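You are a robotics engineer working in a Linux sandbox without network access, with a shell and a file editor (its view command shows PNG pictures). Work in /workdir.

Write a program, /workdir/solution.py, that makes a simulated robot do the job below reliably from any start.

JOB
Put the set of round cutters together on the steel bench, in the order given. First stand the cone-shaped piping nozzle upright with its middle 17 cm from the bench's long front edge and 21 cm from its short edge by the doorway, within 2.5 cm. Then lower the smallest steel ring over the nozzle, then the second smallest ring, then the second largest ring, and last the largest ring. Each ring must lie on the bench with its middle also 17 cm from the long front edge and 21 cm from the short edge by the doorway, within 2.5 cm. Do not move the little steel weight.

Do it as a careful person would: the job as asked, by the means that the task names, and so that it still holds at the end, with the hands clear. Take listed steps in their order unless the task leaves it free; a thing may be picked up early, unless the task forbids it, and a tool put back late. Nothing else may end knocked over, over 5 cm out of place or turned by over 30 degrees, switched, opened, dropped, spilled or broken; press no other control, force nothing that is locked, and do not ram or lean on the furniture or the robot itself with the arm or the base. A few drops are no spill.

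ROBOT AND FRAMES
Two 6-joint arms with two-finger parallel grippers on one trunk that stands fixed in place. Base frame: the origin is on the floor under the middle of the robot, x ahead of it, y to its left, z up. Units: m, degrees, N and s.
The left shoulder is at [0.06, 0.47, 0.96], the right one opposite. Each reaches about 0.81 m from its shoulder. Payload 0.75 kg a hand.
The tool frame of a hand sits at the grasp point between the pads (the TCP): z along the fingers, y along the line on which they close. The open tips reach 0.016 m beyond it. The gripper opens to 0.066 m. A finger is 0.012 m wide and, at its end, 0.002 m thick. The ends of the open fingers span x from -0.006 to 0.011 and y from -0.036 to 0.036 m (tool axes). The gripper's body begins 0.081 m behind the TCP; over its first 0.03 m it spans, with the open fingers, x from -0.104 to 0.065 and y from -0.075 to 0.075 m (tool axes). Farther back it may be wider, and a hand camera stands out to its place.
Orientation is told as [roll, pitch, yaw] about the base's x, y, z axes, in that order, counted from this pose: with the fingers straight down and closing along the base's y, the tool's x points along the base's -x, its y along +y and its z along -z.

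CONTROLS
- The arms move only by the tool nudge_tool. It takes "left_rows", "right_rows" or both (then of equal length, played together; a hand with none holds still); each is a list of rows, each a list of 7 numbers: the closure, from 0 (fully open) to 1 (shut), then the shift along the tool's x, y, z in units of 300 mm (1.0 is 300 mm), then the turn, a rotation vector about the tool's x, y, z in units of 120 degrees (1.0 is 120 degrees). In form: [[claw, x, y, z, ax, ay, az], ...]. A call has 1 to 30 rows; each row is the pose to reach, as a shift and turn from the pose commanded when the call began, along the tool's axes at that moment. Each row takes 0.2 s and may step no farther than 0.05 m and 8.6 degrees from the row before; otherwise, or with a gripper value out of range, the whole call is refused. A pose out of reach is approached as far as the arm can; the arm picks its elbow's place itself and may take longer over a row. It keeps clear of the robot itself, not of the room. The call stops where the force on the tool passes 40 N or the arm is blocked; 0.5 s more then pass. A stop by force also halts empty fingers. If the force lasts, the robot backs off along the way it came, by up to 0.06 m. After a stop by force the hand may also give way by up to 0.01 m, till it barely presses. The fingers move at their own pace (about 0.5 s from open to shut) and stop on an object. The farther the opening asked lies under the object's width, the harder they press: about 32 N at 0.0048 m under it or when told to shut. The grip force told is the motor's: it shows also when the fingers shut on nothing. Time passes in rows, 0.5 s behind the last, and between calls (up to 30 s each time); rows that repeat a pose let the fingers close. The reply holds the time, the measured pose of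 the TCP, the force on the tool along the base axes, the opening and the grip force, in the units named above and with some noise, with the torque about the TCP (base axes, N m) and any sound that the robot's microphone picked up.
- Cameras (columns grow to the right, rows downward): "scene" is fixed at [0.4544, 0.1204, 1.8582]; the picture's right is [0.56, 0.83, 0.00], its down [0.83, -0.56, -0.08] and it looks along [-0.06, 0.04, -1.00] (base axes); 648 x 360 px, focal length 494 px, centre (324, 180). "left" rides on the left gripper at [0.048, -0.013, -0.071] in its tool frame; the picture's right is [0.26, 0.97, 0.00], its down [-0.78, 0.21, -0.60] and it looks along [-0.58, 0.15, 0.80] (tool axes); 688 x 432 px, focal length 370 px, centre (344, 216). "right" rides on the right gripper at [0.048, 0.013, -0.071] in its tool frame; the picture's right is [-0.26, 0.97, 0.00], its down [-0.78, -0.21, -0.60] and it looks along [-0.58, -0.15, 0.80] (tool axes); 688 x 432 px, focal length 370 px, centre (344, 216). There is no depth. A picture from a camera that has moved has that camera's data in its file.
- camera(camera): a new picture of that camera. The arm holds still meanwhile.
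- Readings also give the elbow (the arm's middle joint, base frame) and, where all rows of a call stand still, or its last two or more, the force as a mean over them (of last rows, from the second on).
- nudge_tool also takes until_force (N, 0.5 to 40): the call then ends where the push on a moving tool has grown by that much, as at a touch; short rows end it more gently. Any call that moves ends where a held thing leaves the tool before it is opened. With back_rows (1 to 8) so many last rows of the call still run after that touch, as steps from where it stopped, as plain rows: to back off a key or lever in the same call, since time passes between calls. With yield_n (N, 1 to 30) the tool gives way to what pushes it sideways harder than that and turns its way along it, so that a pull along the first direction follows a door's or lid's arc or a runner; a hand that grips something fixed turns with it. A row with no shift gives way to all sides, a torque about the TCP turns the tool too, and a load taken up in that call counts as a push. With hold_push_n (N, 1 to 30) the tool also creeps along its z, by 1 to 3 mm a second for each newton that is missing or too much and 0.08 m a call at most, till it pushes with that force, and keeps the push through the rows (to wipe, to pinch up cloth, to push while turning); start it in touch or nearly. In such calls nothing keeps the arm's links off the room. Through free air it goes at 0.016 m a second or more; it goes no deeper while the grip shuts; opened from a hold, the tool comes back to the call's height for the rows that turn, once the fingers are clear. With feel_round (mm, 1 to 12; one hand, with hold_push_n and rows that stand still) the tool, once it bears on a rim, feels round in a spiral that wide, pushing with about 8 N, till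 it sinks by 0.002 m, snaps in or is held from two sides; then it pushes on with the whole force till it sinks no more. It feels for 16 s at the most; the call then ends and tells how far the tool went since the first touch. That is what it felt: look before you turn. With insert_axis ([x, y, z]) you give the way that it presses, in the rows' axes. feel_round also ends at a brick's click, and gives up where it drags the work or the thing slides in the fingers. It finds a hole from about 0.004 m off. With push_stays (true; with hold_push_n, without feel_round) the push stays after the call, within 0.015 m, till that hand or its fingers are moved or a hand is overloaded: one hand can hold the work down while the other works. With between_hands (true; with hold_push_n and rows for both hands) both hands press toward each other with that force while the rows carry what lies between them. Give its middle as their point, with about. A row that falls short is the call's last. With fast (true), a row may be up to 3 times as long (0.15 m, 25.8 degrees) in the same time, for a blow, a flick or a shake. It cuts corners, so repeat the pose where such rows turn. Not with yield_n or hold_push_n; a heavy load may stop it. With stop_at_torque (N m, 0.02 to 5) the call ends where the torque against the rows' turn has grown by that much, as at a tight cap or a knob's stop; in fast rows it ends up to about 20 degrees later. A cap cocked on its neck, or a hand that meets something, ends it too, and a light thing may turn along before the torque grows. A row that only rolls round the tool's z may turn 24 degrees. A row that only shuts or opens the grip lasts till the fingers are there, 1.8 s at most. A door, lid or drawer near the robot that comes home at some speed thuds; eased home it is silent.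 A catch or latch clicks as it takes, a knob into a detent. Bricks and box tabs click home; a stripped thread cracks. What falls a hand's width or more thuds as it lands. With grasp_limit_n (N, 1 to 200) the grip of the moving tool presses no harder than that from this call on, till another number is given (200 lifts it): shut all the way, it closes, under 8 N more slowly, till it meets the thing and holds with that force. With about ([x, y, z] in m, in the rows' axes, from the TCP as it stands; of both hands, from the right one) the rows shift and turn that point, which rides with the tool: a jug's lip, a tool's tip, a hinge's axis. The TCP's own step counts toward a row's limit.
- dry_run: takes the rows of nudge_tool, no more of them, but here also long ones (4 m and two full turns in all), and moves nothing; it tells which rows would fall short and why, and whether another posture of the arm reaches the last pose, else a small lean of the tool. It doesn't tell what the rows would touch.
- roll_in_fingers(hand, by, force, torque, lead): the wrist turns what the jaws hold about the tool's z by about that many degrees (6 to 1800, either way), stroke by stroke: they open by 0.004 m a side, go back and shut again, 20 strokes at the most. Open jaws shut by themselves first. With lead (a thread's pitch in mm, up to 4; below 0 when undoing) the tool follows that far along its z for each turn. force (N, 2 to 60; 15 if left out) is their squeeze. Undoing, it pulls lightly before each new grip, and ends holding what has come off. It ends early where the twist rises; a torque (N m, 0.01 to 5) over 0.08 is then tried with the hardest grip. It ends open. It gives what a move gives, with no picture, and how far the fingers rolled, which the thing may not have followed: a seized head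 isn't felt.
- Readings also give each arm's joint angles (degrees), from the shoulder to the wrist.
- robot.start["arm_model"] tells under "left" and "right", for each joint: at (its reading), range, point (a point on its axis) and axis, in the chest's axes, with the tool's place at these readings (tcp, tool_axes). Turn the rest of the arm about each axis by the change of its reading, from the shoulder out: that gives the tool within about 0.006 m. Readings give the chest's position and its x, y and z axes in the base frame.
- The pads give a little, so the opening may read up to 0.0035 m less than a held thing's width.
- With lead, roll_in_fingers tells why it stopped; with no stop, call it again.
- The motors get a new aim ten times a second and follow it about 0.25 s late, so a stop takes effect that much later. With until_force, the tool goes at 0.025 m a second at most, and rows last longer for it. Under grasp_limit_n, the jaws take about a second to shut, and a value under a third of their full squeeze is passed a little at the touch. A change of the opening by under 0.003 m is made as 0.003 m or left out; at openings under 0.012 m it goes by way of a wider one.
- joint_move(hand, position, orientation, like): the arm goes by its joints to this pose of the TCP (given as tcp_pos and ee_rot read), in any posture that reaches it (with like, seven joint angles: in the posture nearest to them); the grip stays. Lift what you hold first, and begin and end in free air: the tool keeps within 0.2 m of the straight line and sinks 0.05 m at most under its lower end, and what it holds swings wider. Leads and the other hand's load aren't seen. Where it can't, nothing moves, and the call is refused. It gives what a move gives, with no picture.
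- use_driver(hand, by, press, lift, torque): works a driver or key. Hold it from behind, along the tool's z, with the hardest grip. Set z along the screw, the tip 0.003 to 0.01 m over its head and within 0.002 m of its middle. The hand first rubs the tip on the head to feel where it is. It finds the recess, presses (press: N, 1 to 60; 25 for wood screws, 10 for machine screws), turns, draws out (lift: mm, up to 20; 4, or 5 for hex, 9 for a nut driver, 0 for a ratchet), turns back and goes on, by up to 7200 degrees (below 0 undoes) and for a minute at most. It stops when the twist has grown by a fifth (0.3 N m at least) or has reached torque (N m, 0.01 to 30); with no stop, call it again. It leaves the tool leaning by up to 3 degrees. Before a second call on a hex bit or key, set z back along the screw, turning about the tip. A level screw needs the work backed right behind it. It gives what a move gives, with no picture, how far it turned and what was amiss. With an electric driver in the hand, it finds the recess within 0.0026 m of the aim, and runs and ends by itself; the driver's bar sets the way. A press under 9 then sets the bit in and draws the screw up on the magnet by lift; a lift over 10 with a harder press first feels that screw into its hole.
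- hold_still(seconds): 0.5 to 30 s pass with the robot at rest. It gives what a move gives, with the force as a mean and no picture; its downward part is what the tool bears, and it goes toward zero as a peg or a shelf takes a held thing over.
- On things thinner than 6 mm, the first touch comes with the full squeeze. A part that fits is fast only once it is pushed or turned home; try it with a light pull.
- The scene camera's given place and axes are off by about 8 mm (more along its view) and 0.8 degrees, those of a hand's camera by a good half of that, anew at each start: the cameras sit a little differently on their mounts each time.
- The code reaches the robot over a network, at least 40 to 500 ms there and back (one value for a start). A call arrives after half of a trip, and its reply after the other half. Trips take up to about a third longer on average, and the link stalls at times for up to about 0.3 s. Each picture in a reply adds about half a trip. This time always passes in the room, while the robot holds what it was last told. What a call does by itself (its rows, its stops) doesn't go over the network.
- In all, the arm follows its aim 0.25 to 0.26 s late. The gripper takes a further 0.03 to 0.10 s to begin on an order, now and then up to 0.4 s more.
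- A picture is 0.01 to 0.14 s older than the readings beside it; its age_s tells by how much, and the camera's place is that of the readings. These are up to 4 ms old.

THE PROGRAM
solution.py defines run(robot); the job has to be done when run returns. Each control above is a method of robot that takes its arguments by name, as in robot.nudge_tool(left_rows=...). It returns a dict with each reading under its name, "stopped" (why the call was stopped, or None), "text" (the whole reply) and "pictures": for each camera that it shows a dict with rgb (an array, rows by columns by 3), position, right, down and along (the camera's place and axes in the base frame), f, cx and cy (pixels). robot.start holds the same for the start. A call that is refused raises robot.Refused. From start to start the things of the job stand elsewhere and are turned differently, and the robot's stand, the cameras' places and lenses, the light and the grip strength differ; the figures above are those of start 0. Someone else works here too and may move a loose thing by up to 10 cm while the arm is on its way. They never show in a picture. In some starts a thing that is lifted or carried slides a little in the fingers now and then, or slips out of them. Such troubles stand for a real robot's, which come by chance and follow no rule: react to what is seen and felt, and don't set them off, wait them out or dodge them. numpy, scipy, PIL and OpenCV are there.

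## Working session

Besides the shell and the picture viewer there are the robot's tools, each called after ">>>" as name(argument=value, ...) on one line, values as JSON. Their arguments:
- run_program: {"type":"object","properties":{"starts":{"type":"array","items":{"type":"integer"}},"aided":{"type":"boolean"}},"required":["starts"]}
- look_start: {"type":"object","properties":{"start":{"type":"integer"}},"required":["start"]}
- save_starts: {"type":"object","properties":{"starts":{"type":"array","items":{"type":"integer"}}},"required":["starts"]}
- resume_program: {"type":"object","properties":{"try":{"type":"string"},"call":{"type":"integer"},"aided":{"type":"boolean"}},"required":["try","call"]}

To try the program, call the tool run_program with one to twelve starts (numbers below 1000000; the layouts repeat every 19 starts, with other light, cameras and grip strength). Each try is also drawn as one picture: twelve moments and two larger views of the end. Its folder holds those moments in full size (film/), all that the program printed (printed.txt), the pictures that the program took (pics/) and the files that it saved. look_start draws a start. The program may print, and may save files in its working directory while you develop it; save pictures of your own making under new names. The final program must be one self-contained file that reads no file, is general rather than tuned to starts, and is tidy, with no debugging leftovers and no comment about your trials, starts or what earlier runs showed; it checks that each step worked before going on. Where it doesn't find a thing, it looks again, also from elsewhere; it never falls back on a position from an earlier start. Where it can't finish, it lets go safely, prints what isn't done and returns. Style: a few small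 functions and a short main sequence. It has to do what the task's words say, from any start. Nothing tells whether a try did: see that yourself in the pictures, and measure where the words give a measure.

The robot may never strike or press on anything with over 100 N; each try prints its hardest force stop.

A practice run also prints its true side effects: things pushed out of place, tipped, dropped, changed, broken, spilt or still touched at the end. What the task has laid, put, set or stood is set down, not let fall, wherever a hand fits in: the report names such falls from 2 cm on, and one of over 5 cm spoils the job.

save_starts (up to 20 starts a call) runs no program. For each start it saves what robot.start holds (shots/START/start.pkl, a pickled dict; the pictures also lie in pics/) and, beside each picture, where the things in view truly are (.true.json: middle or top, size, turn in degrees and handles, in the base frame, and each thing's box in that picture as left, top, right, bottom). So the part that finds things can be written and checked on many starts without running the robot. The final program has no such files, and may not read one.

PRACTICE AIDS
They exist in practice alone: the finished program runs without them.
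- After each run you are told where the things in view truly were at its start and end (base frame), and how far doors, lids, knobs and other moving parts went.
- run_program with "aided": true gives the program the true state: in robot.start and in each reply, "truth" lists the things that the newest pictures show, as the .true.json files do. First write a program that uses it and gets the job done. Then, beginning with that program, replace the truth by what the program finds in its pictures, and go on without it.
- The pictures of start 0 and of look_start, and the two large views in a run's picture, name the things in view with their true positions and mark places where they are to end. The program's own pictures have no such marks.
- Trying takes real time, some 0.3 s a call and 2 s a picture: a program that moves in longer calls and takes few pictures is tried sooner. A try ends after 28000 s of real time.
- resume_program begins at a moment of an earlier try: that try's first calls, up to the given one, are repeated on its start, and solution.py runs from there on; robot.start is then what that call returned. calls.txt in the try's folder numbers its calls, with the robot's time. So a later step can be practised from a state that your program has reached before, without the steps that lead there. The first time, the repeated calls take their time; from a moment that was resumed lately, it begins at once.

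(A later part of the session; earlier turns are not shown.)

```bash
cd /workdir; cat old/final_037.py | head -520
```

```text
"""Stand the piping nozzle at its place on the steel bench and nest the four rings over it."""
import itertools

import cv2
import numpy as np
from scipy import ndimage
from scipy.linalg import block_diag
from scipy.optimize import linear_sum_assignment
from scipy.spatial.transform import Rotation

BENCH_Z = 0.90
FROM_FRONT, FROM_SIDE, TOLERANCE = 0.17, 0.21, 0.025
CELL = 0.002
PATIENCE = 14  # rounds without progress before the job is given up
LEVEL = 12  # degrees of lean up to which a thing seems to stand level
UP = np.array([0.0, 0.0, 1.0])
TOOL_DOWN = np.diag([-1.0, 1.0, -1.0])


class Trouble(Exception):
    """A step did not go as it should."""


def turn(vector):
    return cv2.Rodrigues(np.array(vector, float))[0]


def turn_between(start, end):
    return Rotation.from_matrix(end @ start.T).as_rotvec()


def yawed(degrees):
    return turn((0, 0, np.radians(degrees)))


def pitched(degrees):
    return turn((0, np.radians(degrees), 0))


def lean(axes):
    """Degrees by which these axes are off upright."""
    return np.degrees(np.arctan2(np.hypot(*axes[:2, 2]), axes[2, 2]))


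def righting(axes):
    """The least turn that stands these axes upright."""
    return np.cross(axes[:, 2], UP) / np.sinc(lean(axes) / 180)


def bearing(vector):
    return np.degrees(np.arctan2(vector[1], vector[0]))


def box(xs, ys, zs):
    """The corners of a box that is given in mm."""
    return np.array([[x, y, z] for x in xs for y in ys for z in zs]) / 1000


def unit(vectors):
    return vectors / (np.linalg.norm(vectors, axis=-1, keepdims=True) + 1e-12)


def apart(a, b):
    """Level distance between two places."""
    return float(np.linalg.norm(a[:2] - b[:2]))


def below(place):
    """The spot on the bench under a place."""
    return np.r_[place[:2], BENCH_Z]


def off_path(place, start, end):
    """Level distance of a place from the straight way between two others."""
    way = (end - start)[:2]
    return apart(place, start + (end - start) * np.clip((place - start)[:2] @ way / (way @ way + 1e-9), 0, 1))


class Pose:
    """A place and three axes (the matrix's columns)."""

    def __init__(self, place, axes=None):
        self.place = np.array(place, float)
        self.axes = np.eye(3) if axes is None else axes

    def __matmul__(self, other):
        return Pose(self.carry(other.place), self.axes @ other.axes)

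    def inverse(self):
        return Pose(-self.axes.T @ self.place, self.axes.T)

    def carry(self, points):
        return self.place + np.asarray(points) @ self.axes.T

    def local(self, points):
        return (points - self.place) @ self.axes

    def moved(self, shift, spin=(0, 0, 0)):
        return Pose(self.place + shift, turn(spin) @ self.axes)

    def gap_to(self, other):
        return np.r_[other.place - self.place, turn_between(self.axes, other.axes)]


# ---------------------------------------------------------------- shapes

class Shape:
    """A round thing, given as (radius, height) from its foot up, in mm, and the degrees it may lean by after a fall."""

    def __init__(self, name, profile, wall=0.0, facets=0, leanings=()):
        self.name, self.wall, self.facets, self.leanings = name, wall / 1000, facets, leanings
        self.radii, self.levels = np.array(profile, float).T / 1000
        self.radius, self.height = self.radii.max(), self.levels[-1]

    def outside(self, points):
        """How far points lie outside the flank."""
        flank = np.interp(points[..., 2], self.levels, self.radii)
        return np.hypot(points[..., 0], points[..., 1]) - flank

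    def skin(self, pose):
        """Points on the thing as it lies at a pose."""
        angles = np.linspace(0, 2 * np.pi, 24, endpoint=False)
        loop = np.c_[np.cos(angles), np.sin(angles), 0 * angles]
        return pose.carry(np.vstack([loop * np.interp(z, self.levels, self.radii) + UP * z
                                     for z in (0, 0.7 * self.height, self.height)]))

    def middle(self, pose):
        return pose.carry(UP * self.height / 2)

    def bottom(self, pose):
        return self.skin(pose)[:, 2].min()

    def resting(self, place, leaning, heading):
        """The pose in which it touches the bench with its middle over a place, its top leaning toward a heading."""
        pose = Pose(np.zeros(3), yawed(heading) @ pitched(leaning) @ yawed(180))
        return pose.moved(place - np.r_[self.middle(pose)[:2], self.bottom(pose)])

    def hides(self, points, eye):
        """Which points the wall hides from the eye."""
        rays = eye - points
        first, last = np.sort(([[0], [self.height]] - points[:, 2]) / (rays[:, 2] + 1e-12), axis=0).clip(0, 1)
        nearest = np.clip(-(points * rays)[:, :2].sum(1) / (rays[:, :2] ** 2).sum(1), first, last)
        gaps = self.outside(points + np.array([first, nearest, last])[..., None] * rays)
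        return (gaps.min(0) < 0.001) & (np.maximum(gaps[0], gaps[2]) > -0.0025) & (last - first > 0.007)

    def outline(self, eye, hollow=True):
        """Points on the edges seen from the eye, their directions and half widths."""
        sides = self.facets or 48
        angles = np.arange(sides + 1) * 2 * np.pi / sides
        outward = np.c_[np.cos(angles), np.sin(angles), 0 * angles]
        loops = [outward * r + UP * z for r, z in zip(self.radii, self.levels)]
        facing = [(np.cross(np.diff(low, axis=0), (high - low)[1:]) * (eye - low[1:])).sum(1) > 0
                  for low, high in zip(loops, loops[1:])]

        def rim(loop, drawn=np.s_[:], half_width=0.0):
            return segments(loop[:-1][drawn], loop[1:][drawn], eye, min(0.004, loop[0, 0] / 4.5), half_width)

        parts = [rim(loop, below != above) for loop, below, above in zip(loops[1:], facing, facing[1:])]
        for end, beyond in ((0, eye[2] < 0), (-1, eye[2] > self.height)):
            if beyond:
                parts.append(rim(loops[end] - outward * self.wall / 2, half_width=self.wall / 2))
                continue
            inside = rim(loops[end] - outward * self.wall, ~facing[end] & (hollow and self.wall > 0))
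            exits = inside[:, :3] + (eye - inside[:, :3]) * self.height / (abs(eye[2] - self.levels[end]) + 1e-9)
            parts += [rim(loops[end], facing[end]), inside[self.outside(exits) < -self.wall - 0.001]]
        for low, high, faces in zip(loops, loops[1:], facing):
            drawn = faces | np.roll(faces, 1) if self.facets else faces != np.roll(faces, 1)
            parts.append(segments(low[:-1][drawn], high[:-1][drawn], eye, 0.0035))
        return np.vstack(parts)


def segments(starts, ends, eye, spacing, half_width=0.0):
    """Rows of (point, direction, half width) along straight edges, evenly spaced as the eye sees them."""
    lengths = np.linalg.norm(np.cross(ends - starts, unit(eye - starts)), axis=1)
    marks = np.arange(spacing / 2, lengths.sum(), spacing)
    edge, shares = np.divmod(np.interp(marks, np.r_[0, lengths.cumsum()], np.arange(len(lengths) + 1)), 1)
    starts, ways = starts[edge.astype(int)], (ends - starts)[edge.astype(int)]
    return np.c_[starts + shares[:, None] * ways, unit(ways), np.full(len(marks), half_width)]


class Nest:
    """Shapes that stand round each other, each at its pose in the nest's axes; only the smallest ring shows its inner foot."""

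    def __init__(self, parts):
        self.parts = parts

    def outline(self, eye):
        rows = []
        for shape, at in self.parts:
            edges = shape.outline(at.local(eye), hollow=shape is RINGS[0])
            edges[:, :3], edges[:, 3:6] = at.carry(edges[:, :3]), edges[:, 3:6] @ at.axes.T
            for other, there in self.parts:
                if other is not shape:
                    edges = edges[~other.hides(there.local(edges[:, :3]), there.local(eye))]
            rows.append(edges)
        return np.vstack(rows)


class Fingers:
    """The outline of both fingers in the tool's axes."""
    TIP, HEEL, PALM, BACK_TIP, BACK = np.array(
        [[8.7, 0, 16], [-0.9, 0, 16], [-13.7, 3.4, -20], [8.7, 2.7, 16], [16.25, 17.7, -20]]) / 1000
    BLADE = np.vstack([TIP, HEEL, BACK_TIP, box([-24], (7, 27), [-48]), box([20.4], (6, 26), [-40])])
    KNUCKLE = np.vstack([box([x], (6, 28), [z]) for x, z in ((-24, -48), (18, -35), (24, -39), (30, -47), (33, -58))])
    BOXES = [box((-3, 10), (0, 6), (8, 16)), box((-7, 12), (0, 11), (-3, 8)), box((-14, 16), (0, 18), (-20, -3)),
             box((-24, 24), (3, 27), (-40, -20)), box((-24, 32), (7, 27), (-72, -40))]

    def __init__(self, opening):
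        self.opening = opening

    def both(self, points):
        return [(points + [0, self.opening / 2, 0]) * [1, side, 1] for side in (1, -1)]

    def bodies(self):
        """Convex bodies that cover the fingers."""
        return self.both(self.BLADE) + self.both(self.KNUCKLE)

    def outline(self, eye):
        parts = []
        for tip, heel, palm, back_tip, back in self.both(
                np.array([self.TIP, self.HEEL, self.PALM, self.BACK_TIP, self.BACK])):
            parts += [segments(tip[None], heel[None], eye, 0.0013),
                      segments(np.array([heel, back_tip]), np.array([palm, back]), eye, 0.002)]
        return np.vstack(parts)


NOZZLE = Shape('nozzle', [(12, 0), (12, 5), (4.2, 42)], wall=1.2, facets=7, leanings=[101])
RINGS = [Shape(f'{size} mm ring', [(size / 2 - 0.2, 0), (size / 2 - 0.2, 30)], wall=1.2, leanings=[25, 90])
         for size in (44, 54, 64, 74)]
WEIGHT = Shape('weight', [(10, 0), (10, 17), (7, 27)])
BOWL = Shape('bowl', [(45, 0), (78, 38), (85, 76)], wall=2.0)
ORDER = [NOZZLE] + RINGS


# ---------------------------------------------------------------- seeing

class View:
    """A picture with its camera, its edges and what hides parts of it."""
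    BINS = 12

    def __init__(self, picture, correction=Pose(np.zeros(3))):
        axes = np.array([picture[key] for key in ('right', 'down', 'along')], float).T
        self.camera = correction @ Pose(picture['position'], Rotation.from_matrix(axes).as_matrix())
        self.focal, self.centre = picture['f'], np.array([picture['cx'], picture['cy']]) - 0.5
        self.rgb = picture['rgb']
        grey = np.sqrt(picture['rgb'].astype(np.float32).mean(2) + 4)
        detail = cv2.GaussianBlur(grey, (0, 0), 0.7) - cv2.GaussianBlur(grey, (0, 0), 3)
        slope = np.dstack([cv2.Sobel(detail, -1, 1, 0), cv2.Sobel(detail, -1, 0, 1)])
        self.slope = slope / (5 * np.percentile(np.linalg.norm(slope, axis=2), 30) + 0.1)
        self.clear = np.ones(grey.shape, np.uint8)
        self.screens, self.spread = [], {}

    def pixels(self, points):
        seen = self.camera.local(points)
        return self.centre + self.focal * seen[..., :2] / np.maximum(seen[..., 2:], 1e-3)

    def block(self, points, margin):
        """Leave out the part of the picture that a convex body covers."""
        hull = cv2.convexHull(np.clip(self.pixels(points), -5000, 5000).astype(np.int32))
        cv2.fillConvexPoly(self.clear, hull, 0)
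        cv2.polylines(self.clear, [hull], True, 0, 2 * margin)

    def sample(self, image, pixels):
        return cv2.remap(image, pixels.astype(np.float32), None, cv2.INTER_LINEAR)

    def edges_near(self, reach):
        """Per edge direction, how strong an edge lies within so many pixels."""
        if reach not in self.spread:
            power = (self.slope ** 2).sum(2)
            maps = []
            for angle in np.arange(self.BINS) * np.pi / self.BINS:
                along = (self.slope @ np.float32([np.cos(angle), np.sin(angle)])) ** 2 / (power + 1e-6)
                strength = cv2.GaussianBlur(along ** 4 * power / (power + 1), (0, 0), 1.0)
                disc = cv2.getStructuringElement(cv2.MORPH_ELLIPSE, (2 * reach + 1,) * 2)
                maps.append(np.where(self.clear, cv2.GaussianBlur(cv2.dilate(strength, disc), (0, 0), 0.3 + reach / 2), 0.3))
            self.spread[reach] = np.pad(np.float32(maps), ((0, 0), (1, 1), (1, 1)), constant_values=0.3)
        return self.spread[reach]

    def trace(self, shape, pose):
        """A shape's edges at a pose: points, pixels, normals, half widths, and which are in sight."""
        edges = shape.outline(pose.local(self.camera.place))
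        points, ways = pose.carry(edges[:, :3]), edges[:, 3:6] @ pose.axes.T
        pixels = self.pixels(points)
        normals = unit(self.pixels(points + 1e-4 * ways) - pixels)[:, ::-1] * [1, -1]
        across = np.cross(ways, pose.axes[:, 2]) * edges[:, 6:]
        widths = np.abs(((self.pixels(points + across) - pixels) * normals).sum(1))
        widths = np.where(edges[:, 6] > 0, np.hypot(widths, 1.0), 0)
        visible = self.sample(self.clear, pixels[None])[0] > 0
        visible &= (np.abs(pixels - self.centre) < self.centre - 3).all(1)
        for other, at in self.screens:
            visible &= ~other.hides(at.local(points), at.local(self.camera.place))
        return points, pixels, normals, widths, visible

    def nearest_edges(self, pixels, normals, widths, reach):
        """For each point, the offset along its normal to the best edge, and that edge's worth."""
        steps = np.arange(-reach, reach + 0.01, 0.25)
        strength = worth = 0
        for side in (-1, 1):
            spots = pixels[:, None] + (steps + side * widths[:, None])[..., None] * normals[:, None]
            slope = self.sample(self.slope, spots)
            along = (slope * normals[:, None]).sum(2) ** 2
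            power = (slope ** 2).sum(2) + 1e-9
            strength = strength + (along / power) ** 2 * along ** 0.25
            worth = worth + (along / power) ** 2 * along / (along + 1) / 2
        best = (strength * (1 - 0.35 * (steps / reach) ** 2)).argmax(1)
        return steps[best], worth[np.arange(len(best)), best]


class Sighting:
    """Where a shape was found, the share of it in sight, and how well edges bear it out."""

    def __init__(self, pose, share=0.0, support=0.0, strain=0.0):
        self.pose, self.share, self.support = pose, share, support
        self.score = (support - 0.3) * np.sqrt(share) - 0.004 * strain


def refine(view, shape, pose, guess, spread, reaches):
    """Pull a shape's outline onto the picture's edges, held to a guess within its spread."""
    firmness = np.linalg.inv(spread @ spread.T)
    for reach in reaches:
        points, pixels, normals, widths, visible = view.trace(shape, pose)
        if visible.sum() < 12:
            return Sighting(pose)
        offsets, worth = view.nearest_edges(pixels, normals, widths, reach)
        moves = [np.tile(axis, (len(points), 1)) for axis in np.eye(3)]
        moves += [np.cross(axis, points - pose.place) for axis in np.eye(3)]
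        rates = np.array([((view.pixels(points + 1e-5 * move) - pixels) * normals).sum(1) / 1e-5 for move in moves]).T
        step = np.zeros(6)
        for _ in range(4):
            weights = visible * worth / (1 + ((offsets - rates @ step) / (0.3 * reach)) ** 2) / (0.5 + 0.2 * reach) ** 2
            step = np.linalg.solve(rates.T @ (rates * weights[:, None]) + firmness,
                                   rates.T @ (weights * offsets) + firmness @ pose.gap_to(guess))
        pose = pose.moved(step[:3], step[3:])
    support = (worth * np.exp(-(offsets - rates @ step) ** 2 / 2))[visible].mean()
    return Sighting(pose, visible.mean(), support, pose.gap_to(guess) @ firmness @ pose.gap_to(guess))


def rough_scores(view, shape, guess, changes, reach):
    """How well edges fit the shape for each change (shift, turn) of the guess."""
    points, _, normals, _, visible = view.trace(shape, guess)
    for other, at in view.screens:
        keep = ~other.hides(at.local(points), at.local(view.camera.place))
        points, normals = points[keep], normals[keep]
    every = len(points) // 70 + 1
    arms, normals = points[::every] - guess.place, normals[::every]
    if not len(arms):
        return np.zeros(len(changes))
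    bins = np.round(np.arctan2(normals[:, 1], normals[:, 0]) / np.pi * view.BINS).astype(int) % view.BINS
    maps = view.edges_near(reach)
    pixels = view.pixels(guess.place + changes[:, None, :3] + arms @ Rotation.from_rotvec(-changes[:, 3:]).as_matrix())
    columns, rows = np.clip(pixels + 1.5, 0, [maps.shape[2] - 1, maps.shape[1] - 1]).astype(int).transpose(2, 0, 1)
    return maps[bins, rows, columns].mean(1)


def find(view, shape, guess, doubt, tries=8):
    """The best sighting of a shape near a guess; doubt is in m level and upward, and in degrees of lean and spin."""
    level, upward, leaning, spin = doubt
    spread = block_diag(np.diag([level, level, upward]), guess.axes * np.radians([leaning, leaning, spin]))
    scale = np.linalg.norm(guess.place - view.camera.place) / view.focal
    chance = np.random.default_rng(0)
    draws = 1.2 * chance.normal(size=(int(np.clip(8 * (level / scale) ** 2, 1500, 30000)), 6))
    for reach, keep in ((4, 150), (4, 60), (2, 40)):
        scores = rough_scores(view, shape, guess, draws @ spread.T, reach) - 0.002 * (draws ** 2).sum(1)
        best = draws[np.argsort(-scores)[:keep]]
        jitter = reach * np.array([scale, scale, 1.5 * scale, 0.007, 0.007, 0.05]) / np.linalg.norm(spread, axis=0)
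        draws = np.vstack([best, np.repeat(best, 20, 0) + chance.normal(size=(20 * keep, 6)) * np.minimum(jitter, 0.5)])
    starts = [np.zeros(6)]
    for change in best @ spread.T:
        if len(starts) < tries and all(np.linalg.norm((change - other)[:3]) > 6 * scale for other in starts):
            starts.append(change)
    sightings = [refine(view, shape, guess.moved(start[:3], start[3:]), guess, spread, (6, 4, 3, 2, 2)) for start in starts]
    best = max(sightings, key=lambda sighting: sighting.score)
    return refine(view, shape, best.pose, guess, spread, (3, 2, 2, 1.5, 1.5))


# ---------------------------------------------------------------- the arms

def hand_axes(yaw, tilt):
    """Tool axes with the fingers leaning by tilt toward the heading yaw; a tilt below 0 turns the camera's side up."""
    return yawed(yaw) @ pitched(-tilt) @ TOOL_DOWN


def between(start, end, pace):
    """Poses from start to end, at most pace and a few degrees apart."""
    gap = start.gap_to(end)
    count = int(np.ceil(max(np.linalg.norm(gap[:3]) / pace, np.linalg.norm(gap[3:]) / (2.8 * pace), 1e-6)))
    return [start.moved(gap[:3] * share, gap[3:] * share) for share in np.arange(1, count + 1) / count]


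def aloft(pose):
    """The pose drawn back along the fingers till it is above all that stands on the bench."""
    return pose @ Pose([0, 0, max(0, BENCH_Z + 0.125 - pose.place[2]) / min(pose.axes[2, 2], -0.3)])


class Arm:
    """One arm: its model, its readings, and moves that allow for its soft joints."""
    UPPER, FORE, HAND, SPAN = 0.306, 0.300, 0.200, 0.066
    BODY = [box((-22, 22), (-76, 76), (-96, -72)), box((40, 62), (-26, 26), (-92, -71)),
            box((-112, -20), (-24, 24), (-135, -86)), box((-35, 40), (-40, 40), (-200, -96))]
    # Degrees that a joint rests beyond its command after rising and after falling: at no reach, and more per metre.
    RISEN = np.array([[-0.1, -0.3, 0.0, -0.12, -0.1, -0.1], [0, 1.4, 0, 0, 0, 0]])
    FALLEN = np.array([[0.1, 0.15, 0.55, 0.12, 0.25, 0.1], [0, 4.5, 0, 0, 0, 0]])

    def __init__(self, robot, side):
        self.robot, self.side, self.reading = robot, side, robot.start
        chest = Pose(robot.start['chest position'], np.array(robot.start['chest axes']).T)
        self.shoulder = chest.carry(robot.start['arm_model'][side]['point'][1])
        self.claw, self.aim, self.adrift = 0.0, self.told, True
        # What the pictures tell of the readings' errors: the hand's twist, the camera's seat, the offset from the scene picture.
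        self.twist, self.seat, self.offset = np.zeros(3), Pose(np.zeros(3)), np.zeros(3)

    def read(self, name):
        return np.array(self.reading[f'{self.side}_{name}'], float)

    @property
    def opening(self):
        return float(self.read('opening'))

    @property
    def told(self):
        """The tool's pose as the motors tell it."""
        return Pose(self.read('tcp_pos'), Rotation.from_euler('xyz', self.read('ee_rot'), degrees=True).as_matrix() @ TOOL_DOWN)

    @property
    def tool(self):
        return self.twisted(self.told, 1)

    def heading(self, place):
        return bearing(place - self.shoulder)

    def twisted(self, pose, sense):
        return pose.moved(0, sense * yawed(self.heading(pose.place)) @ self.twist)

    def posture(self, pose):
        """The six joint angles for a pose, or for the nearest one that the arm stretches to."""
        wrist = pose.place - self.HAND * pose.axes[:, 2] - self.shoulder
        far = np.linalg.norm(wrist)
        rise, raised, bent = np.degrees(np.arccos(np.clip(
            [wrist[2] / far, (far ** 2 + self.UPPER ** 2 - self.FORE ** 2) / (2 * far * self.UPPER),
             (far ** 2 - self.UPPER ** 2 - self.FORE ** 2) / (2 * self.UPPER * self.FORE)], -1, 1)))
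        hand = (yawed(bearing(wrist)) @ pitched(rise - raised + bent)).T @ pose.axes
        return np.array([bearing(wrist), rise - raised, bent, bearing(hand[:, 2]), lean(hand), bearing(hand[2] * [-1, 1, 1])])

    def chain(self, joints):
        """The places of the elbow and the wrist, and the tool's pose, at these joint angles."""
        upper = Pose(self.shoulder, yawed(joints[0]) @ pitched(joints[1]))
        elbow = upper @ Pose(self.UPPER * UP, pitched(joints[2]))
        wrist = elbow @ Pose(self.FORE * UP, yawed(joints[3]) @ pitched(joints[4]) @ yawed(joints[5]))
        return elbow.place, wrist.place, wrist @ Pose(self.HAND * UP)

    def strain(self, *poses):
        """How awkward the worst of these poses is for the arm; out of reach it is infinite."""
        worst = 0
        for pose in poses:
            _, _, elbow, forearm, wrist, roll = self.posture(self.twisted(pose.moved(self.offset), -1))
            ease = min(1, (elbow - 16) / 32, (140 - elbow) / 10, (90 - abs(forearm)) / 30,
                       (120 - wrist) / 15, (wrist - 15) / 15, (168 - abs(roll)) / 6)
            if ease < 0:
                return np.inf
            worst = max(worst, 6 * (1 - ease) ** 2 + (lean(-pose.axes) / 45) ** 2 + (forearm / 50) ** 2 + (roll / 400) ** 2)
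        return worst

    def send(self, aims, **options):
        """Command a row for each pose."""
        rows = [[self.claw, *(self.aim.local(aim.place) / 0.3).tolist(),
                 *(np.degrees(turn_between(self.aim.axes, aim.axes) @ self.aim.axes) / 120).tolist()] for aim in aims]
        self.reading = self.robot.nudge_tool(**{f'{self.side}_rows': rows}, **options)
        self.aim = aims[-1]
        if self.reading['stopped']:
            self.aim, self.adrift = self.told, True
            raise Trouble(f'the {self.side} arm {self.reading["stopped"]}')

    def move(self, *poses, pace=0.025):
        """Go straight from pose to pose, leading each joint by what friction holds it back."""
        here, joints, aims = self.told, self.posture(self.told), [self.aim]
        lag = joints - self.posture(self.aim)
        for pose in poses:
            for here in between(here, self.twisted(pose, -1), pace):
                wanted, reach = self.posture(here), np.array([1, apart(here.place, self.shoulder)])
                if np.abs(wanted - joints).max() > 90:
                    raise Trouble(f'the {self.side} wrist does not turn that far')
                band = np.array([reach @ self.RISEN, reach @ self.FALLEN])
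                risen, fallen = band - self.adrift * band.mean(0)
                driven = np.abs(wanted - joints) > [0.04, 0.12, 0.06, 0.06, 0.06, 0.1]
                lag[driven] = np.where(wanted > joints, lag.clip(risen - 0.7, risen), lag.clip(fallen, fallen + 0.7))[driven]
                joints[driven] = wanted[driven]
                aims += between(aims[-1], self.chain(joints - lag)[2], 0.048)
            aims += aims[-1:] * 2
        for first in range(1, len(aims), 30):
            self.send(aims[first:first + 30])

    def settle(self, pose, within=0.0015, pace=0.015):
        """Go to a pose and correct till the tool is there."""
        for _ in range(4):
            self.move(pose, pace=pace)
            miss = np.linalg.norm((pose.place - self.tool.place) * [1, 1, 0.6])
            if miss < within:
                return
        if miss > 0.005:
            raise Trouble(f'something is in the way of the {self.side} hand')

    def way(self, start, end):
        """Poses that lead to the end: straight if the arm can follow, else as its joints would go, but no lower."""
        if self.strain(*between(start, end, 0.03)) < np.inf:
            return [end]
        first, last = self.posture(start), self.posture(end)
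        count, least = int(np.abs(last - first).max() / 30) + 1, min(start.place[2], end.place[2])
        poses = [self.chain(first + (last - first) * k / count)[2] for k in range(1, count)]
        return [pose.moved(UP * max(0, least - pose.place[2])) for pose in poses] + [end]

    def travel(self, pose):
        """Go to a pose, passing high over the bench."""
        self.move(aloft(self.tool), *self.way(aloft(self.tool), aloft(pose)), pose, pace=0.04)

    def park(self):
        """Go to the side of the robot, clear of the bench and of the scene camera's view."""
        place = self.shoulder * [1, 0.96, 1] + [0.18, 0, 0.13]
        pose = Pose(place, hand_axes(self.heading(place), 0))
        if np.linalg.norm(self.tool.place - place) > 0.04 and self.reading is not self.robot.start:
            self.travel(pose)
```

```bash
cd /workdir; sed -n 520,900p old/final_037.py
```

```text
            self.travel(pose)
        if self.adrift:
            self.reading = self.robot.joint_move(hand=self.side, position=place.tolist(), orientation=[0, 0, self.heading(place)],
                                                 like=list(self.robot.start[f'{self.side}_joint angles']))
            self.adrift = bool(self.reading['stopped'])
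            self.aim = self.told if self.adrift else pose

    def grip(self, opening, **options):
        """Open or shut the fingers on the spot."""
        self.claw = float(np.clip(1 - opening / self.SPAN, 0, 1))
        self.send([self.aim] * 4, **options)

    def links(self):
        """Convex bodies that cover the arm."""
        elbow, wrist, _ = self.chain(self.posture(self.told))
        cube = box((-45, 45), (-45, 45), (-45, 45))
        limbs = [np.vstack([cube + elbow, cube + end]) for end in (self.shoulder, wrist)]
        return limbs + [self.tool.carry(part) for part in self.BODY + Fingers(self.opening).bodies()]

    def calibrate(self, picture):
        """Find how the hand's camera sits, from the open fingers in its picture."""
        seen = find(View(picture), Fingers(self.SPAN), self.told, (0.004, 0.005, 0.01, 0.01))
        self.seat = seen.pose.inverse() @ self.told

    def look(self):
        """A new picture from the hand, with the fingers left out."""
        view = View(self.robot.camera(camera=self.side)['pictures'][self.side], self.tool @ self.seat @ self.told.inverse())
        for finger in Fingers(self.opening).bodies():
            view.block(self.tool.carry(finger), 4)
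        return view

    def level_by(self, pose):
        """Correct the hand's twist by a thing that stands level; tells that thing's corrected pose."""
        in_hand = self.tool.inverse() @ pose
        twist = self.twist + righting(pose.axes) @ yawed(self.heading(self.tool.place))
        if np.linalg.norm(twist) < np.radians(LEVEL):
            self.twist = twist
        return self.tool @ in_hand


# ---------------------------------------------------------------- the bench from above

def bench_grid(frame, xs, ys):
    return frame.carry(np.dstack([*np.meshgrid(xs, ys, indexing='ij'), np.zeros((len(xs), len(ys)))]))


def peaks(scores, size, count):
    """The cells of the highest local maxima."""
    cells = np.argwhere(scores == ndimage.maximum_filter(scores, size, mode='wrap'))
    return [tuple(cell) for cell in cells[np.argsort(-scores[tuple(cells.T)])[:count]]]


def pattern_of(shape, lean):
    """How a shape shows from above, leaning so many cells per metre of height, as layers and a window."""
    cells = np.dstack(np.mgrid[-32:33, -32:33]) @ [1, 1j] + 1e-6
    slices = [(cells - lean * (level - 0.015), (np.interp(level, shape.levels, shape.radii) - shape.wall / 2) / CELL)
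              for level in np.linspace(0, shape.height, 9)]
    gaps = np.array([abs(offsets) - radius for offsets, radius in slices])
    ways = np.array([(offsets / abs(offsets)) ** 2 for offsets, _ in slices])
    outside, inside = gaps.min(0), 1 / (1 + np.exp(gaps.min(0)))
    if shape in RINGS:
        edges = np.exp(-gaps[-1] ** 2 / 3) * ways[-1] + 0.6 * np.exp(-gaps[0] ** 2 / 3) * ways[0]
        wall, window = (outside < 0) & (gaps.max(0) > 0), outside < 5
        shine, shade = (0.5 - gaps[-1] ** 2 / 1.5) * np.exp(-gaps[-1] ** 2 / 1.5), -0.2 * (wall + inside)
    else:
        edges = 0.6 * np.exp(-outside ** 2 / 3) * np.take_along_axis(ways, gaps.argmin(0)[None], 0)[0]
        wall, window = 2 * inside, outside < 8
        shine, shade = 0 * inside, -0.15 / (1 + np.exp(outside / 2 - 1)) + (0.3 if shape is WEIGHT else -0.1) * inside
    layers = [edges.real, edges.imag, np.maximum(abs(edges), 0.4 * wall) / 2, shine, shade]
    return np.float32(np.dstack(layers) * window[..., None]), np.float32(window)


class Overhead:
    """The scene picture laid flat, as layers: edge directions, edge strength, bright lines and shade."""

    def __init__(self, view, goal=None):
        self.view, self.grid = view, bench_grid(Pose([0.086, -0.664, BENCH_Z]), np.arange(464) * CELL, np.arange(764) * CELL)
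        pixels = view.pixels(self.grid + 0.015 * UP).astype(np.float32)
        grey = np.log(np.float32(view.rgb).mean(2) + 8)
        grey = cv2.remap(grey, pixels, None, cv2.INTER_CUBIC, borderMode=cv2.BORDER_REPLICATE)
        self.seen = view.sample(view.clear, pixels) > 0
        by_x, by_y = np.gradient(cv2.GaussianBlur(grey, (0, 0), 0.6))
        (xx, xy), yy = np.gradient(by_x), np.gradient(by_y, axis=1)
        edges = (by_x + 1j * by_y) ** 2 + (xx - yy + 2j * xy) * (xx + yy)
        noise = 30 * np.percentile(abs(edges)[self.seen], 30) + 1e-6
        edges /= abs(edges) + noise
        shade = cv2.GaussianBlur(grey, (0, 0), 1) - (cv2.medianBlur(np.uint8(45 * grey), 61) + 0.5) / 45
        layers = [edges.real, edges.imag, abs(edges) / 2, -np.tanh((xx + yy) / np.sqrt(noise)) / 2, 0.4 * np.tanh(10 * shade)]
        self.layers = np.float32(np.dstack(layers) * self.seen[..., None])
        self.remoteness = 0 if goal is None else 0.4 * np.maximum(np.linalg.norm(self.grid - goal, axis=2) - 0.25, 0)

    def likeness(self, shape):
        """How much each place looks like the shape standing there."""
        scores = np.zeros(self.seen.shape)
        for row, column in 50 * np.argwhere(self.seen[32:-32, 32:-32].reshape(8, 50, 14, 50).any((1, 3))):
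            ray = self.grid[row + 57, column + 57] - self.view.camera.place
            pattern, window = pattern_of(shape, -ray[:2] @ [1, 1j] / ray[2] / CELL)
            tile = self.layers[row:row + 114, column:column + 114]
            match = sum(cv2.matchTemplate(tile[..., k], pattern[..., k], cv2.TM_CCORR) for k in range(5))
            power = cv2.matchTemplate((tile ** 2).sum(2), window, cv2.TM_CCORR)
            whole = (pattern ** 2).sum(2)
            shown = cv2.matchTemplate(np.float32(self.seen[row:row + 114, column:column + 114]), whole, cv2.TM_CCORR)
            scores[row + 32:row + 82, column + 32:column + 82] = match / np.sqrt((power + 3) * (0.7 * shown + 0.3 * whole.sum()))
        return scores

    def keep(self, cells):
        """Leave out all but these cells."""
        self.seen &= cells
        self.layers *= self.seen[..., None]

    def leave_out(self, shape, place):
        ray = place - self.view.camera.place
        for level in (-0.015, shape.height - 0.015):
            self.keep(np.linalg.norm(self.grid - place + level * (ray / ray[2] - UP), axis=2) > shape.radius + 0.004)

    def clutter(self, spread):
        return cv2.GaussianBlur(2 * self.layers[..., 2], (0, 0), spread / CELL)

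    def rings(self, rings):
        """The places of those of the rings that are seen, each on a spot of its own, the surest first."""
        if not rings:
            return {}
        scores = np.array([self.likeness(ring) * self.seen - self.remoteness for ring in rings])
        spots = [np.s_[row - 6:row + 7, column - 6:column + 7] for row, column in peaks(scores.max(0), 35, 6)]
        table = np.array([[score[spot].max(initial=0) for spot in spots] for score in scores])
        pairs = sorted(zip(*linear_sum_assignment(table, maximize=True)), key=lambda pair: -table[pair])
        return {rings[k]: self.grid[spots[at]][peaks(scores[k][spots[at]], 1, 1)[0]] for k, at in pairs if table[k, at] > 0.36}

    def traces(self, ring):
        """The places that look faintly like a ring, the most like it first."""
        scores = self.likeness(ring) * self.seen - self.remoteness
        return [self.grid[cell] for cell in peaks(scores, 35, 2) if scores[cell] > 0.28]

    def nearest(self, shape, place):
        """Where the shape most likely stands, close to a place."""
        scores = self.likeness(shape) - (np.linalg.norm(self.grid - place, axis=2) / 0.08) ** 2
        return self.grid[np.unravel_index(scores.argmax(), scores.shape)]

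    def small_things(self):
        """The places of small lone things, the most like the nozzle first."""
        nozzle, weight = self.likeness(NOZZLE), self.likeness(WEIGHT)
        scores = (np.maximum(nozzle, weight) - np.maximum(self.clutter(0.035) - 0.2, 0)) * self.seen - self.remoteness
        cells = [cell for cell in peaks(scores, 21, 5) if scores[cell] > 0.38]
        return [self.grid[cell] for cell in sorted(cells, key=lambda cell: 0.5 * weight[cell] - nozzle[cell] - scores[cell] / 2)]

    def free_places(self):
        room = ndimage.distance_transform_edt(self.seen & (self.clutter(0.004) < 0.3)) * CELL
        return self.grid[::15, ::15][room[::15, ::15] > 0.045]


def level_slopes(view, grid):
    """The slopes of brightness and of tint along a grid's two directions, and what of the grid is in sight."""
    pixels = view.pixels(grid)
    colours = np.log(view.sample(np.float32(view.rgb), pixels) + 8)
    seen = cv2.erode(view.sample(view.clear, pixels), np.ones((5, 5))) > 0
    slopes = []
    for layer, blur in ((colours.mean(2), 0.6), (colours[..., 0] - colours[..., 2], 1.0)):
        by_x, by_y = np.gradient(cv2.GaussianBlur(layer, (0, 0), blur))
        size = np.hypot(by_x, by_y)
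        slopes.append(seen * (by_x + 1j * by_y) / np.hypot(size, 4 * np.percentile(size[seen], 30) + 0.01))
    return np.complex64(np.dstack(slopes)), np.float32(seen)


def first_lines(slopes, seen):
    """For a line from each cell along its row: how surely it is a long edge with no other close inside it."""
    def along(cells):
        return cv2.blur(cells, (130, 1), anchor=(0, 0), borderType=cv2.BORDER_CONSTANT)
    strength = np.abs(cv2.blur(slopes, (15, 1))).max(2)
    crest = strength >= cv2.dilate(strength, np.ones((3, 1)))
    edge = cv2.dilate(np.clip(4 * strength - 1, 0, 1) * crest, np.ones((3, 1)))
    support = along(edge * seen) / (along(seen) + 0.1)
    sure = np.clip((support - 0.35) / 0.3, 0, 1)
    return sure - np.roll(cv2.dilate(sure, np.ones((50, 1)), anchor=(0, 0)), -4, 0) + support


def corner_at(view, places, yaw):
    """The best corner whose short edge runs at this yaw: near the robot, and with these places on it."""
    frame, steps = Pose(np.median(places, axis=0), yawed(yaw)), np.arange(-0.45, 0.35, 0.0025)
    grid = bench_grid(frame, steps, steps)
    slopes, seen = level_slopes(view, grid)
    front, side = first_lines(slopes.real, seen), first_lines(slopes.imag.swapaxes(0, 1), seen.T).T
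    lines = 0.7 * np.minimum(front, side) + 0.15 * (front + side)
    held = sum(np.outer(steps < x, steps < y) for x, y, _ in frame.local(places))
    scores = lines + 0.2 * held - np.hypot(grid[..., 0], grid[..., 1])
    cell = np.unravel_index(scores.argmax(), scores.shape)
    return scores[cell] * (lines[cell] > 1), yaw, Pose(grid[cell], frame.axes)


def find_corner(view):
    """The near corner of the bench that the rings lie on, with x along the short edge and y along the front edge."""
    places = np.array(list(Overhead(view).rings(RINGS).values()))
    if not len(places):
        raise Trouble('no ring is seen from above')
    _, yaw, _ = max(corner_at(view, places, yaw) for yaw in np.arange(-134, 45, 2))
    score, _, corner = max(corner_at(view, places, yaw + change) for change in np.arange(-2, 2.1, 0.5))
    if score <= 0:
        raise Trouble("the bench's corner is not seen")
    return corner


def find_bowl(view, corner):
    """The place of the mixing bowl, or None."""
    guesses = bench_grid(corner, [0.2, 0.45], [0.2, 0.45]).reshape(-1, 3)
    seen = max((find(view, BOWL, Pose(guess), (0.08, 0.001, 0.01, 0.01), 3) for guess in guesses),
               key=lambda sighting: sighting.score)
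    return seen.pose.place if seen.score > 0.1 else None


class Survey:
    """What lies where on the bench, given the things that have been put together."""

    def __init__(self, view, corner, placed):
        self.goal, self.placed = corner.carry([FROM_FRONT, FROM_SIDE, 0]), list(placed)
        top, loose = Overhead(view, self.goal), [ring for ring in RINGS if ring not in placed]
        top.keep((corner.local(top.grid)[..., :2] > 0.008).all(2))
        self.nest = top.nearest(placed[-1], self.goal) if placed else self.goal
        self.things = [(shape, self.nest) for shape in placed]
        bowl = find_bowl(view, corner)
        self.things += [] if bowl is None else [(BOWL, bowl)]
        for shape, place in self.things:
            top.leave_out(shape, place)
        self.rings = top.rings(loose)
        for ring, place in self.rings.items():
            top.leave_out(ring, place)
        self.small, self.faint = top.small_things(), top.traces(loose[0]) if loose else []
        self.things += list(self.rings.items()) + [(NOZZLE, place) for place in self.small]
        free = [place for place in top.free_places() if 0.09 < apart(place, self.goal) < 0.18]
        self.free = free[::len(free) // 10 + 1]

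    def places_of(self, shape):
        """Where a shape may be, the likeliest place first."""
        return self.small if shape is NOZZLE else [place for ring, place in self.rings.items() if ring is shape] + self.faint

    def is_home(self, pose):
        """Whether a ring at this pose lies flat on the bench round the things that were put together."""
        return bool(self.placed and np.linalg.norm(pose.place - self.nest) < 0.02 and lean(pose.axes) < LEVEL)

    def in_way_of(self, shape):
        """A loose ring that leaves no room for a shape at the nest, or None."""
        return next((ring for ring, place in self.rings.items()
                     if ring is not shape and apart(place, self.nest) < ring.radius + shape.radius + 0.012), None)

    def others(self, shape, start, nest=True):
        """All things but the one that lies at the start, with or without those of the nest."""
        return [(other, place) for other, place in self.things
                if (nest if place is self.nest else other is not shape or apart(place, start) > 0.03)]


# ---------------------------------------------------------------- planning

def is_wide(shape):
    """Rings too wide for the hand are pinched by their wall."""
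    return 2 * shape.radius > Arm.SPAN - 0.006


def gape(shape):
    """How far the fingers open to take a shape."""
    return 0.028 if is_wide(shape) else min(Arm.SPAN, 2 * shape.radius + 0.018)


def hold_of(shape, tilt, side):
    """The pose of a gripped thing in the tool's axes; the cone is met by the middle of the fingers' ends, not by a corner."""
    axes = hand_axes(0, tilt)
    if is_wide(shape):
        return Pose([0, side * (shape.radius - shape.wall / 2), shape.height - 0.008] - axes @ [0.004, 0, 0.016], axes).inverse()
    back = np.interp(tilt, (-55, -30, 30, 55), (0, -0.004, 0.004, 0)) if shape is NOZZLE else 0
    return Pose([-back, 0, 0.02] - axes @ [0.004, 0, 0.009], axes).inverse()


def holding(hold, pose, axes):
    """The tool pose, near these axes, that has a held thing at a pose, whatever its spin."""
    trim = np.cross((axes @ hold.axes)[:, 2], pose.axes[:, 2])
    axes = turn(unit(trim) * np.interp(np.linalg.norm(trim), (0.035, 0.22, 0.23), (0, 0.2, 0))) @ axes
    return Pose(pose.place - axes @ hold.place, axes)


def hover(place, axes):
    """A tool pose from which the hand's camera sees a place on the bench well."""
    pose = Pose(place + 0.015 * UP, axes) @ Pose([0.03, 0, -0.09])
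    return pose.moved(UP * max(0, place[2] + 0.085 - pose.place[2]))


def hand_parts(opening):
    return np.array(Arm.BODY + [part for finger in Fingers.BOXES for part in Fingers(opening).both(finger)])


def clearance(tool, parts, points):
    """How near the hand comes to any of the points; the fingertips may come nearer to the bench than its body."""
    local = tool.local(points)[:, None]
    gaps = np.maximum(np.maximum(parts.min(1) - local, local - parts.max(1)), 0)
    heights = tool.carry(parts)[..., 2].min(1) - BENCH_Z
    return min(np.sqrt((gaps ** 2).sum(2).min()), heights[:len(Arm.BODY)].min() - 0.004, heights.min() + 0.012)


def stances(arms, shape, pose, things):
    """For each arm, tilt and side of the grip: the hand's ways to hold a thing at a pose, as (strain, spin, axes)."""
    points = np.vstack([other.skin(Pose(place)) for other, place in things if apart(place, pose.place) < 0.25] + [UP])
    parts, place, floor = hand_parts(gape(shape)), below(shape.middle(pose)), shape.bottom(pose) - 0.006
    leaning = Pose(pose.place, turn(-righting(pose.axes)))
    frames = [leaning @ Pose(np.zeros(3), yawed(bearing(pose.axes[:, 2]) + yaw)) for yaw in range(0, 360, 10)]
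    ways = {}
    for tilt, side in itertools.product(range(-155, 156, 5), (1, -1) if is_wide(shape) else (0,)):
        grip = hold_of(shape, tilt, side).inverse()
        tools = [tool for tool in (frame @ grip for frame in frames)
                 if tool.axes[2, 0] < 0.72 and tool.axes[2, 2] < -0.49 and tool.carry(parts)[..., 2].min() > floor]
        for arm, tool in itertools.product(arms, tools):
            strain = arm.strain(tool.moved(0.05 * UP), aloft(tool), aloft(hover(place, tool.axes)))
            if strain < np.inf:
                strain += 12 * max(0, 1 - clearance(tool, parts, points) / 0.016) ** 2
                ways.setdefault((arm, tilt, side), []).append((strain, arm.posture(tool) @ [1, 0, 0, 0, 0, -1], tool.axes))
    return {way: sorted(choices, key=lambda choice: choice[0])[:8] for way, choices in ways.items()}


def blindness(arm, tilt, side):
    """How badly the hand's camera sees the nest through a ring that is held in this way."""
    behind_finger = side == {'left': -1, 'right': 1}[arm.side]
    return min(12, (max(0, tilt + (25 if behind_finger else 10)) / 10) ** 2) + 1.5 * behind_finger


class Plan:
    """The easiest way to carry a shape from one pose to another in one grip; a fallen thing may be stood up aslant."""

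    def __init__(self, shape, start, taking, end, putting, nests):
        self.shape, self.start, self.end, self.nests, self.strain = shape, start, end, nests, np.inf
        threads = nests and shape in RINGS
        slants = (0, 20, -20) if lean(start.axes) > 60 > lean(end.axes) and not threads else (0,)
        for ((arm, tilt, side), takes), slant in itertools.product(taking.items(), slants):
            extra = blindness(arm, tilt, side) * threads + abs(slant) / 10
            for take, put in itertools.product(takes, putting.get((arm, tilt + slant, side), [])):
                strain = take[0] + put[0] + extra + ((take[1] - put[1]) / 120) ** 2
                if strain < self.strain and abs(take[1] - put[1]) < 170:
                    self.strain, self.arm, self.tilt, self.side = strain, arm, tilt, side
                    self.taking, self.putting = take[2], put[2]
        self.effort = self.strain + 2 + 5 * apart(start.place, end.place)


def stopovers(survey, shape, start):
    """Poses in which a thing may be put down on its way: upright, or if it has fallen also lying another way."""
    poses = [Pose(place) for place in survey.free]
    if lean(start.axes) > 60:
        places = [below(shape.middle(start))] + sorted(survey.free, key=lambda place: place[0])[:6:2]
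        poses += [shape.resting(place, lean(start.axes), heading) for place in places for heading in range(0, 360, 40)]
    return poses


def wary(ways, failures):
    """The ways to hold a thing, with more strain on those that are like a plan that failed."""
    def doubt(arm, tilt, side):
        return sum(0.3 + 0.5 * (abs(tilt - plan.tilt) < 10 and side == plan.side) for plan in failures if plan.arm is arm)
    return {way: [(strain + doubt(*way), *rest) for strain, *rest in choices] for way, choices in ways.items()}


def plan_move(arms, survey, shape, start, aside, failures):
    """A plan that takes a thing to the nest, or to a free place if it is to go aside or has to change grips there."""
    things, nest = survey.others(shape, start.place), Pose(survey.nest)
    taking = wary(stances(arms, shape, start, things), [plan for plan in failures if plan.shape is shape])
    putting = stances(arms, shape, nest, survey.others(shape, start.place, nest=False))
    direct = Plan(shape, start, taking, nest, putting, True)
    choices = [(np.inf if aside else direct.strain, direct)]
    if taking and choices[0][0] > 8:
        stops = [(stop, stances(arms, shape, stop, things)) for stop in stopovers(survey, shape, start)]
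        rest = [Plan(shape, *stop, nest, putting, True).strain for stop in stops]
        hops = np.array([[Plan(shape, *stop, *other, False).effort if other is not stop else 0 for other in stops] for stop in stops])
        for _ in range(2 * bool(stops)):
            rest = (hops + rest).min(1)
        firsts = [Plan(shape, start, taking, *stop, False) for stop in stops]
        choices += [(first.effort + more, first) for first, more in zip(firsts, rest)]
    cost, plan = min(choices, key=lambda choice: choice[0])
    if cost == np.inf:
        raise Trouble(f'the {shape.name} is out of reach')
    return plan


# ---------------------------------------------------------------- looking with the hand

# How far off a guess may be: metres level and upward, and degrees of lean.
ANYWHERE, ROUGH, NEAR, CLOSE = (0.03, 0.008, 10), (0.016, 0.011, 3), (0.007, 0.004, 2), (0.003, 0.003, 1.5)
ON_BENCH, BESIDE, NUDGED = (0.016, 0.005, 1), (0.004, 0.0005, 0.1), (0.0015, 0.001, 0.1)
HELD, SLID, HOME, DROPPED = (0.003, 0.003, 3), (0.005, 0.005, 10), (0.006, 0.0015, 0.7), (0.02, 0.003, 7)
```

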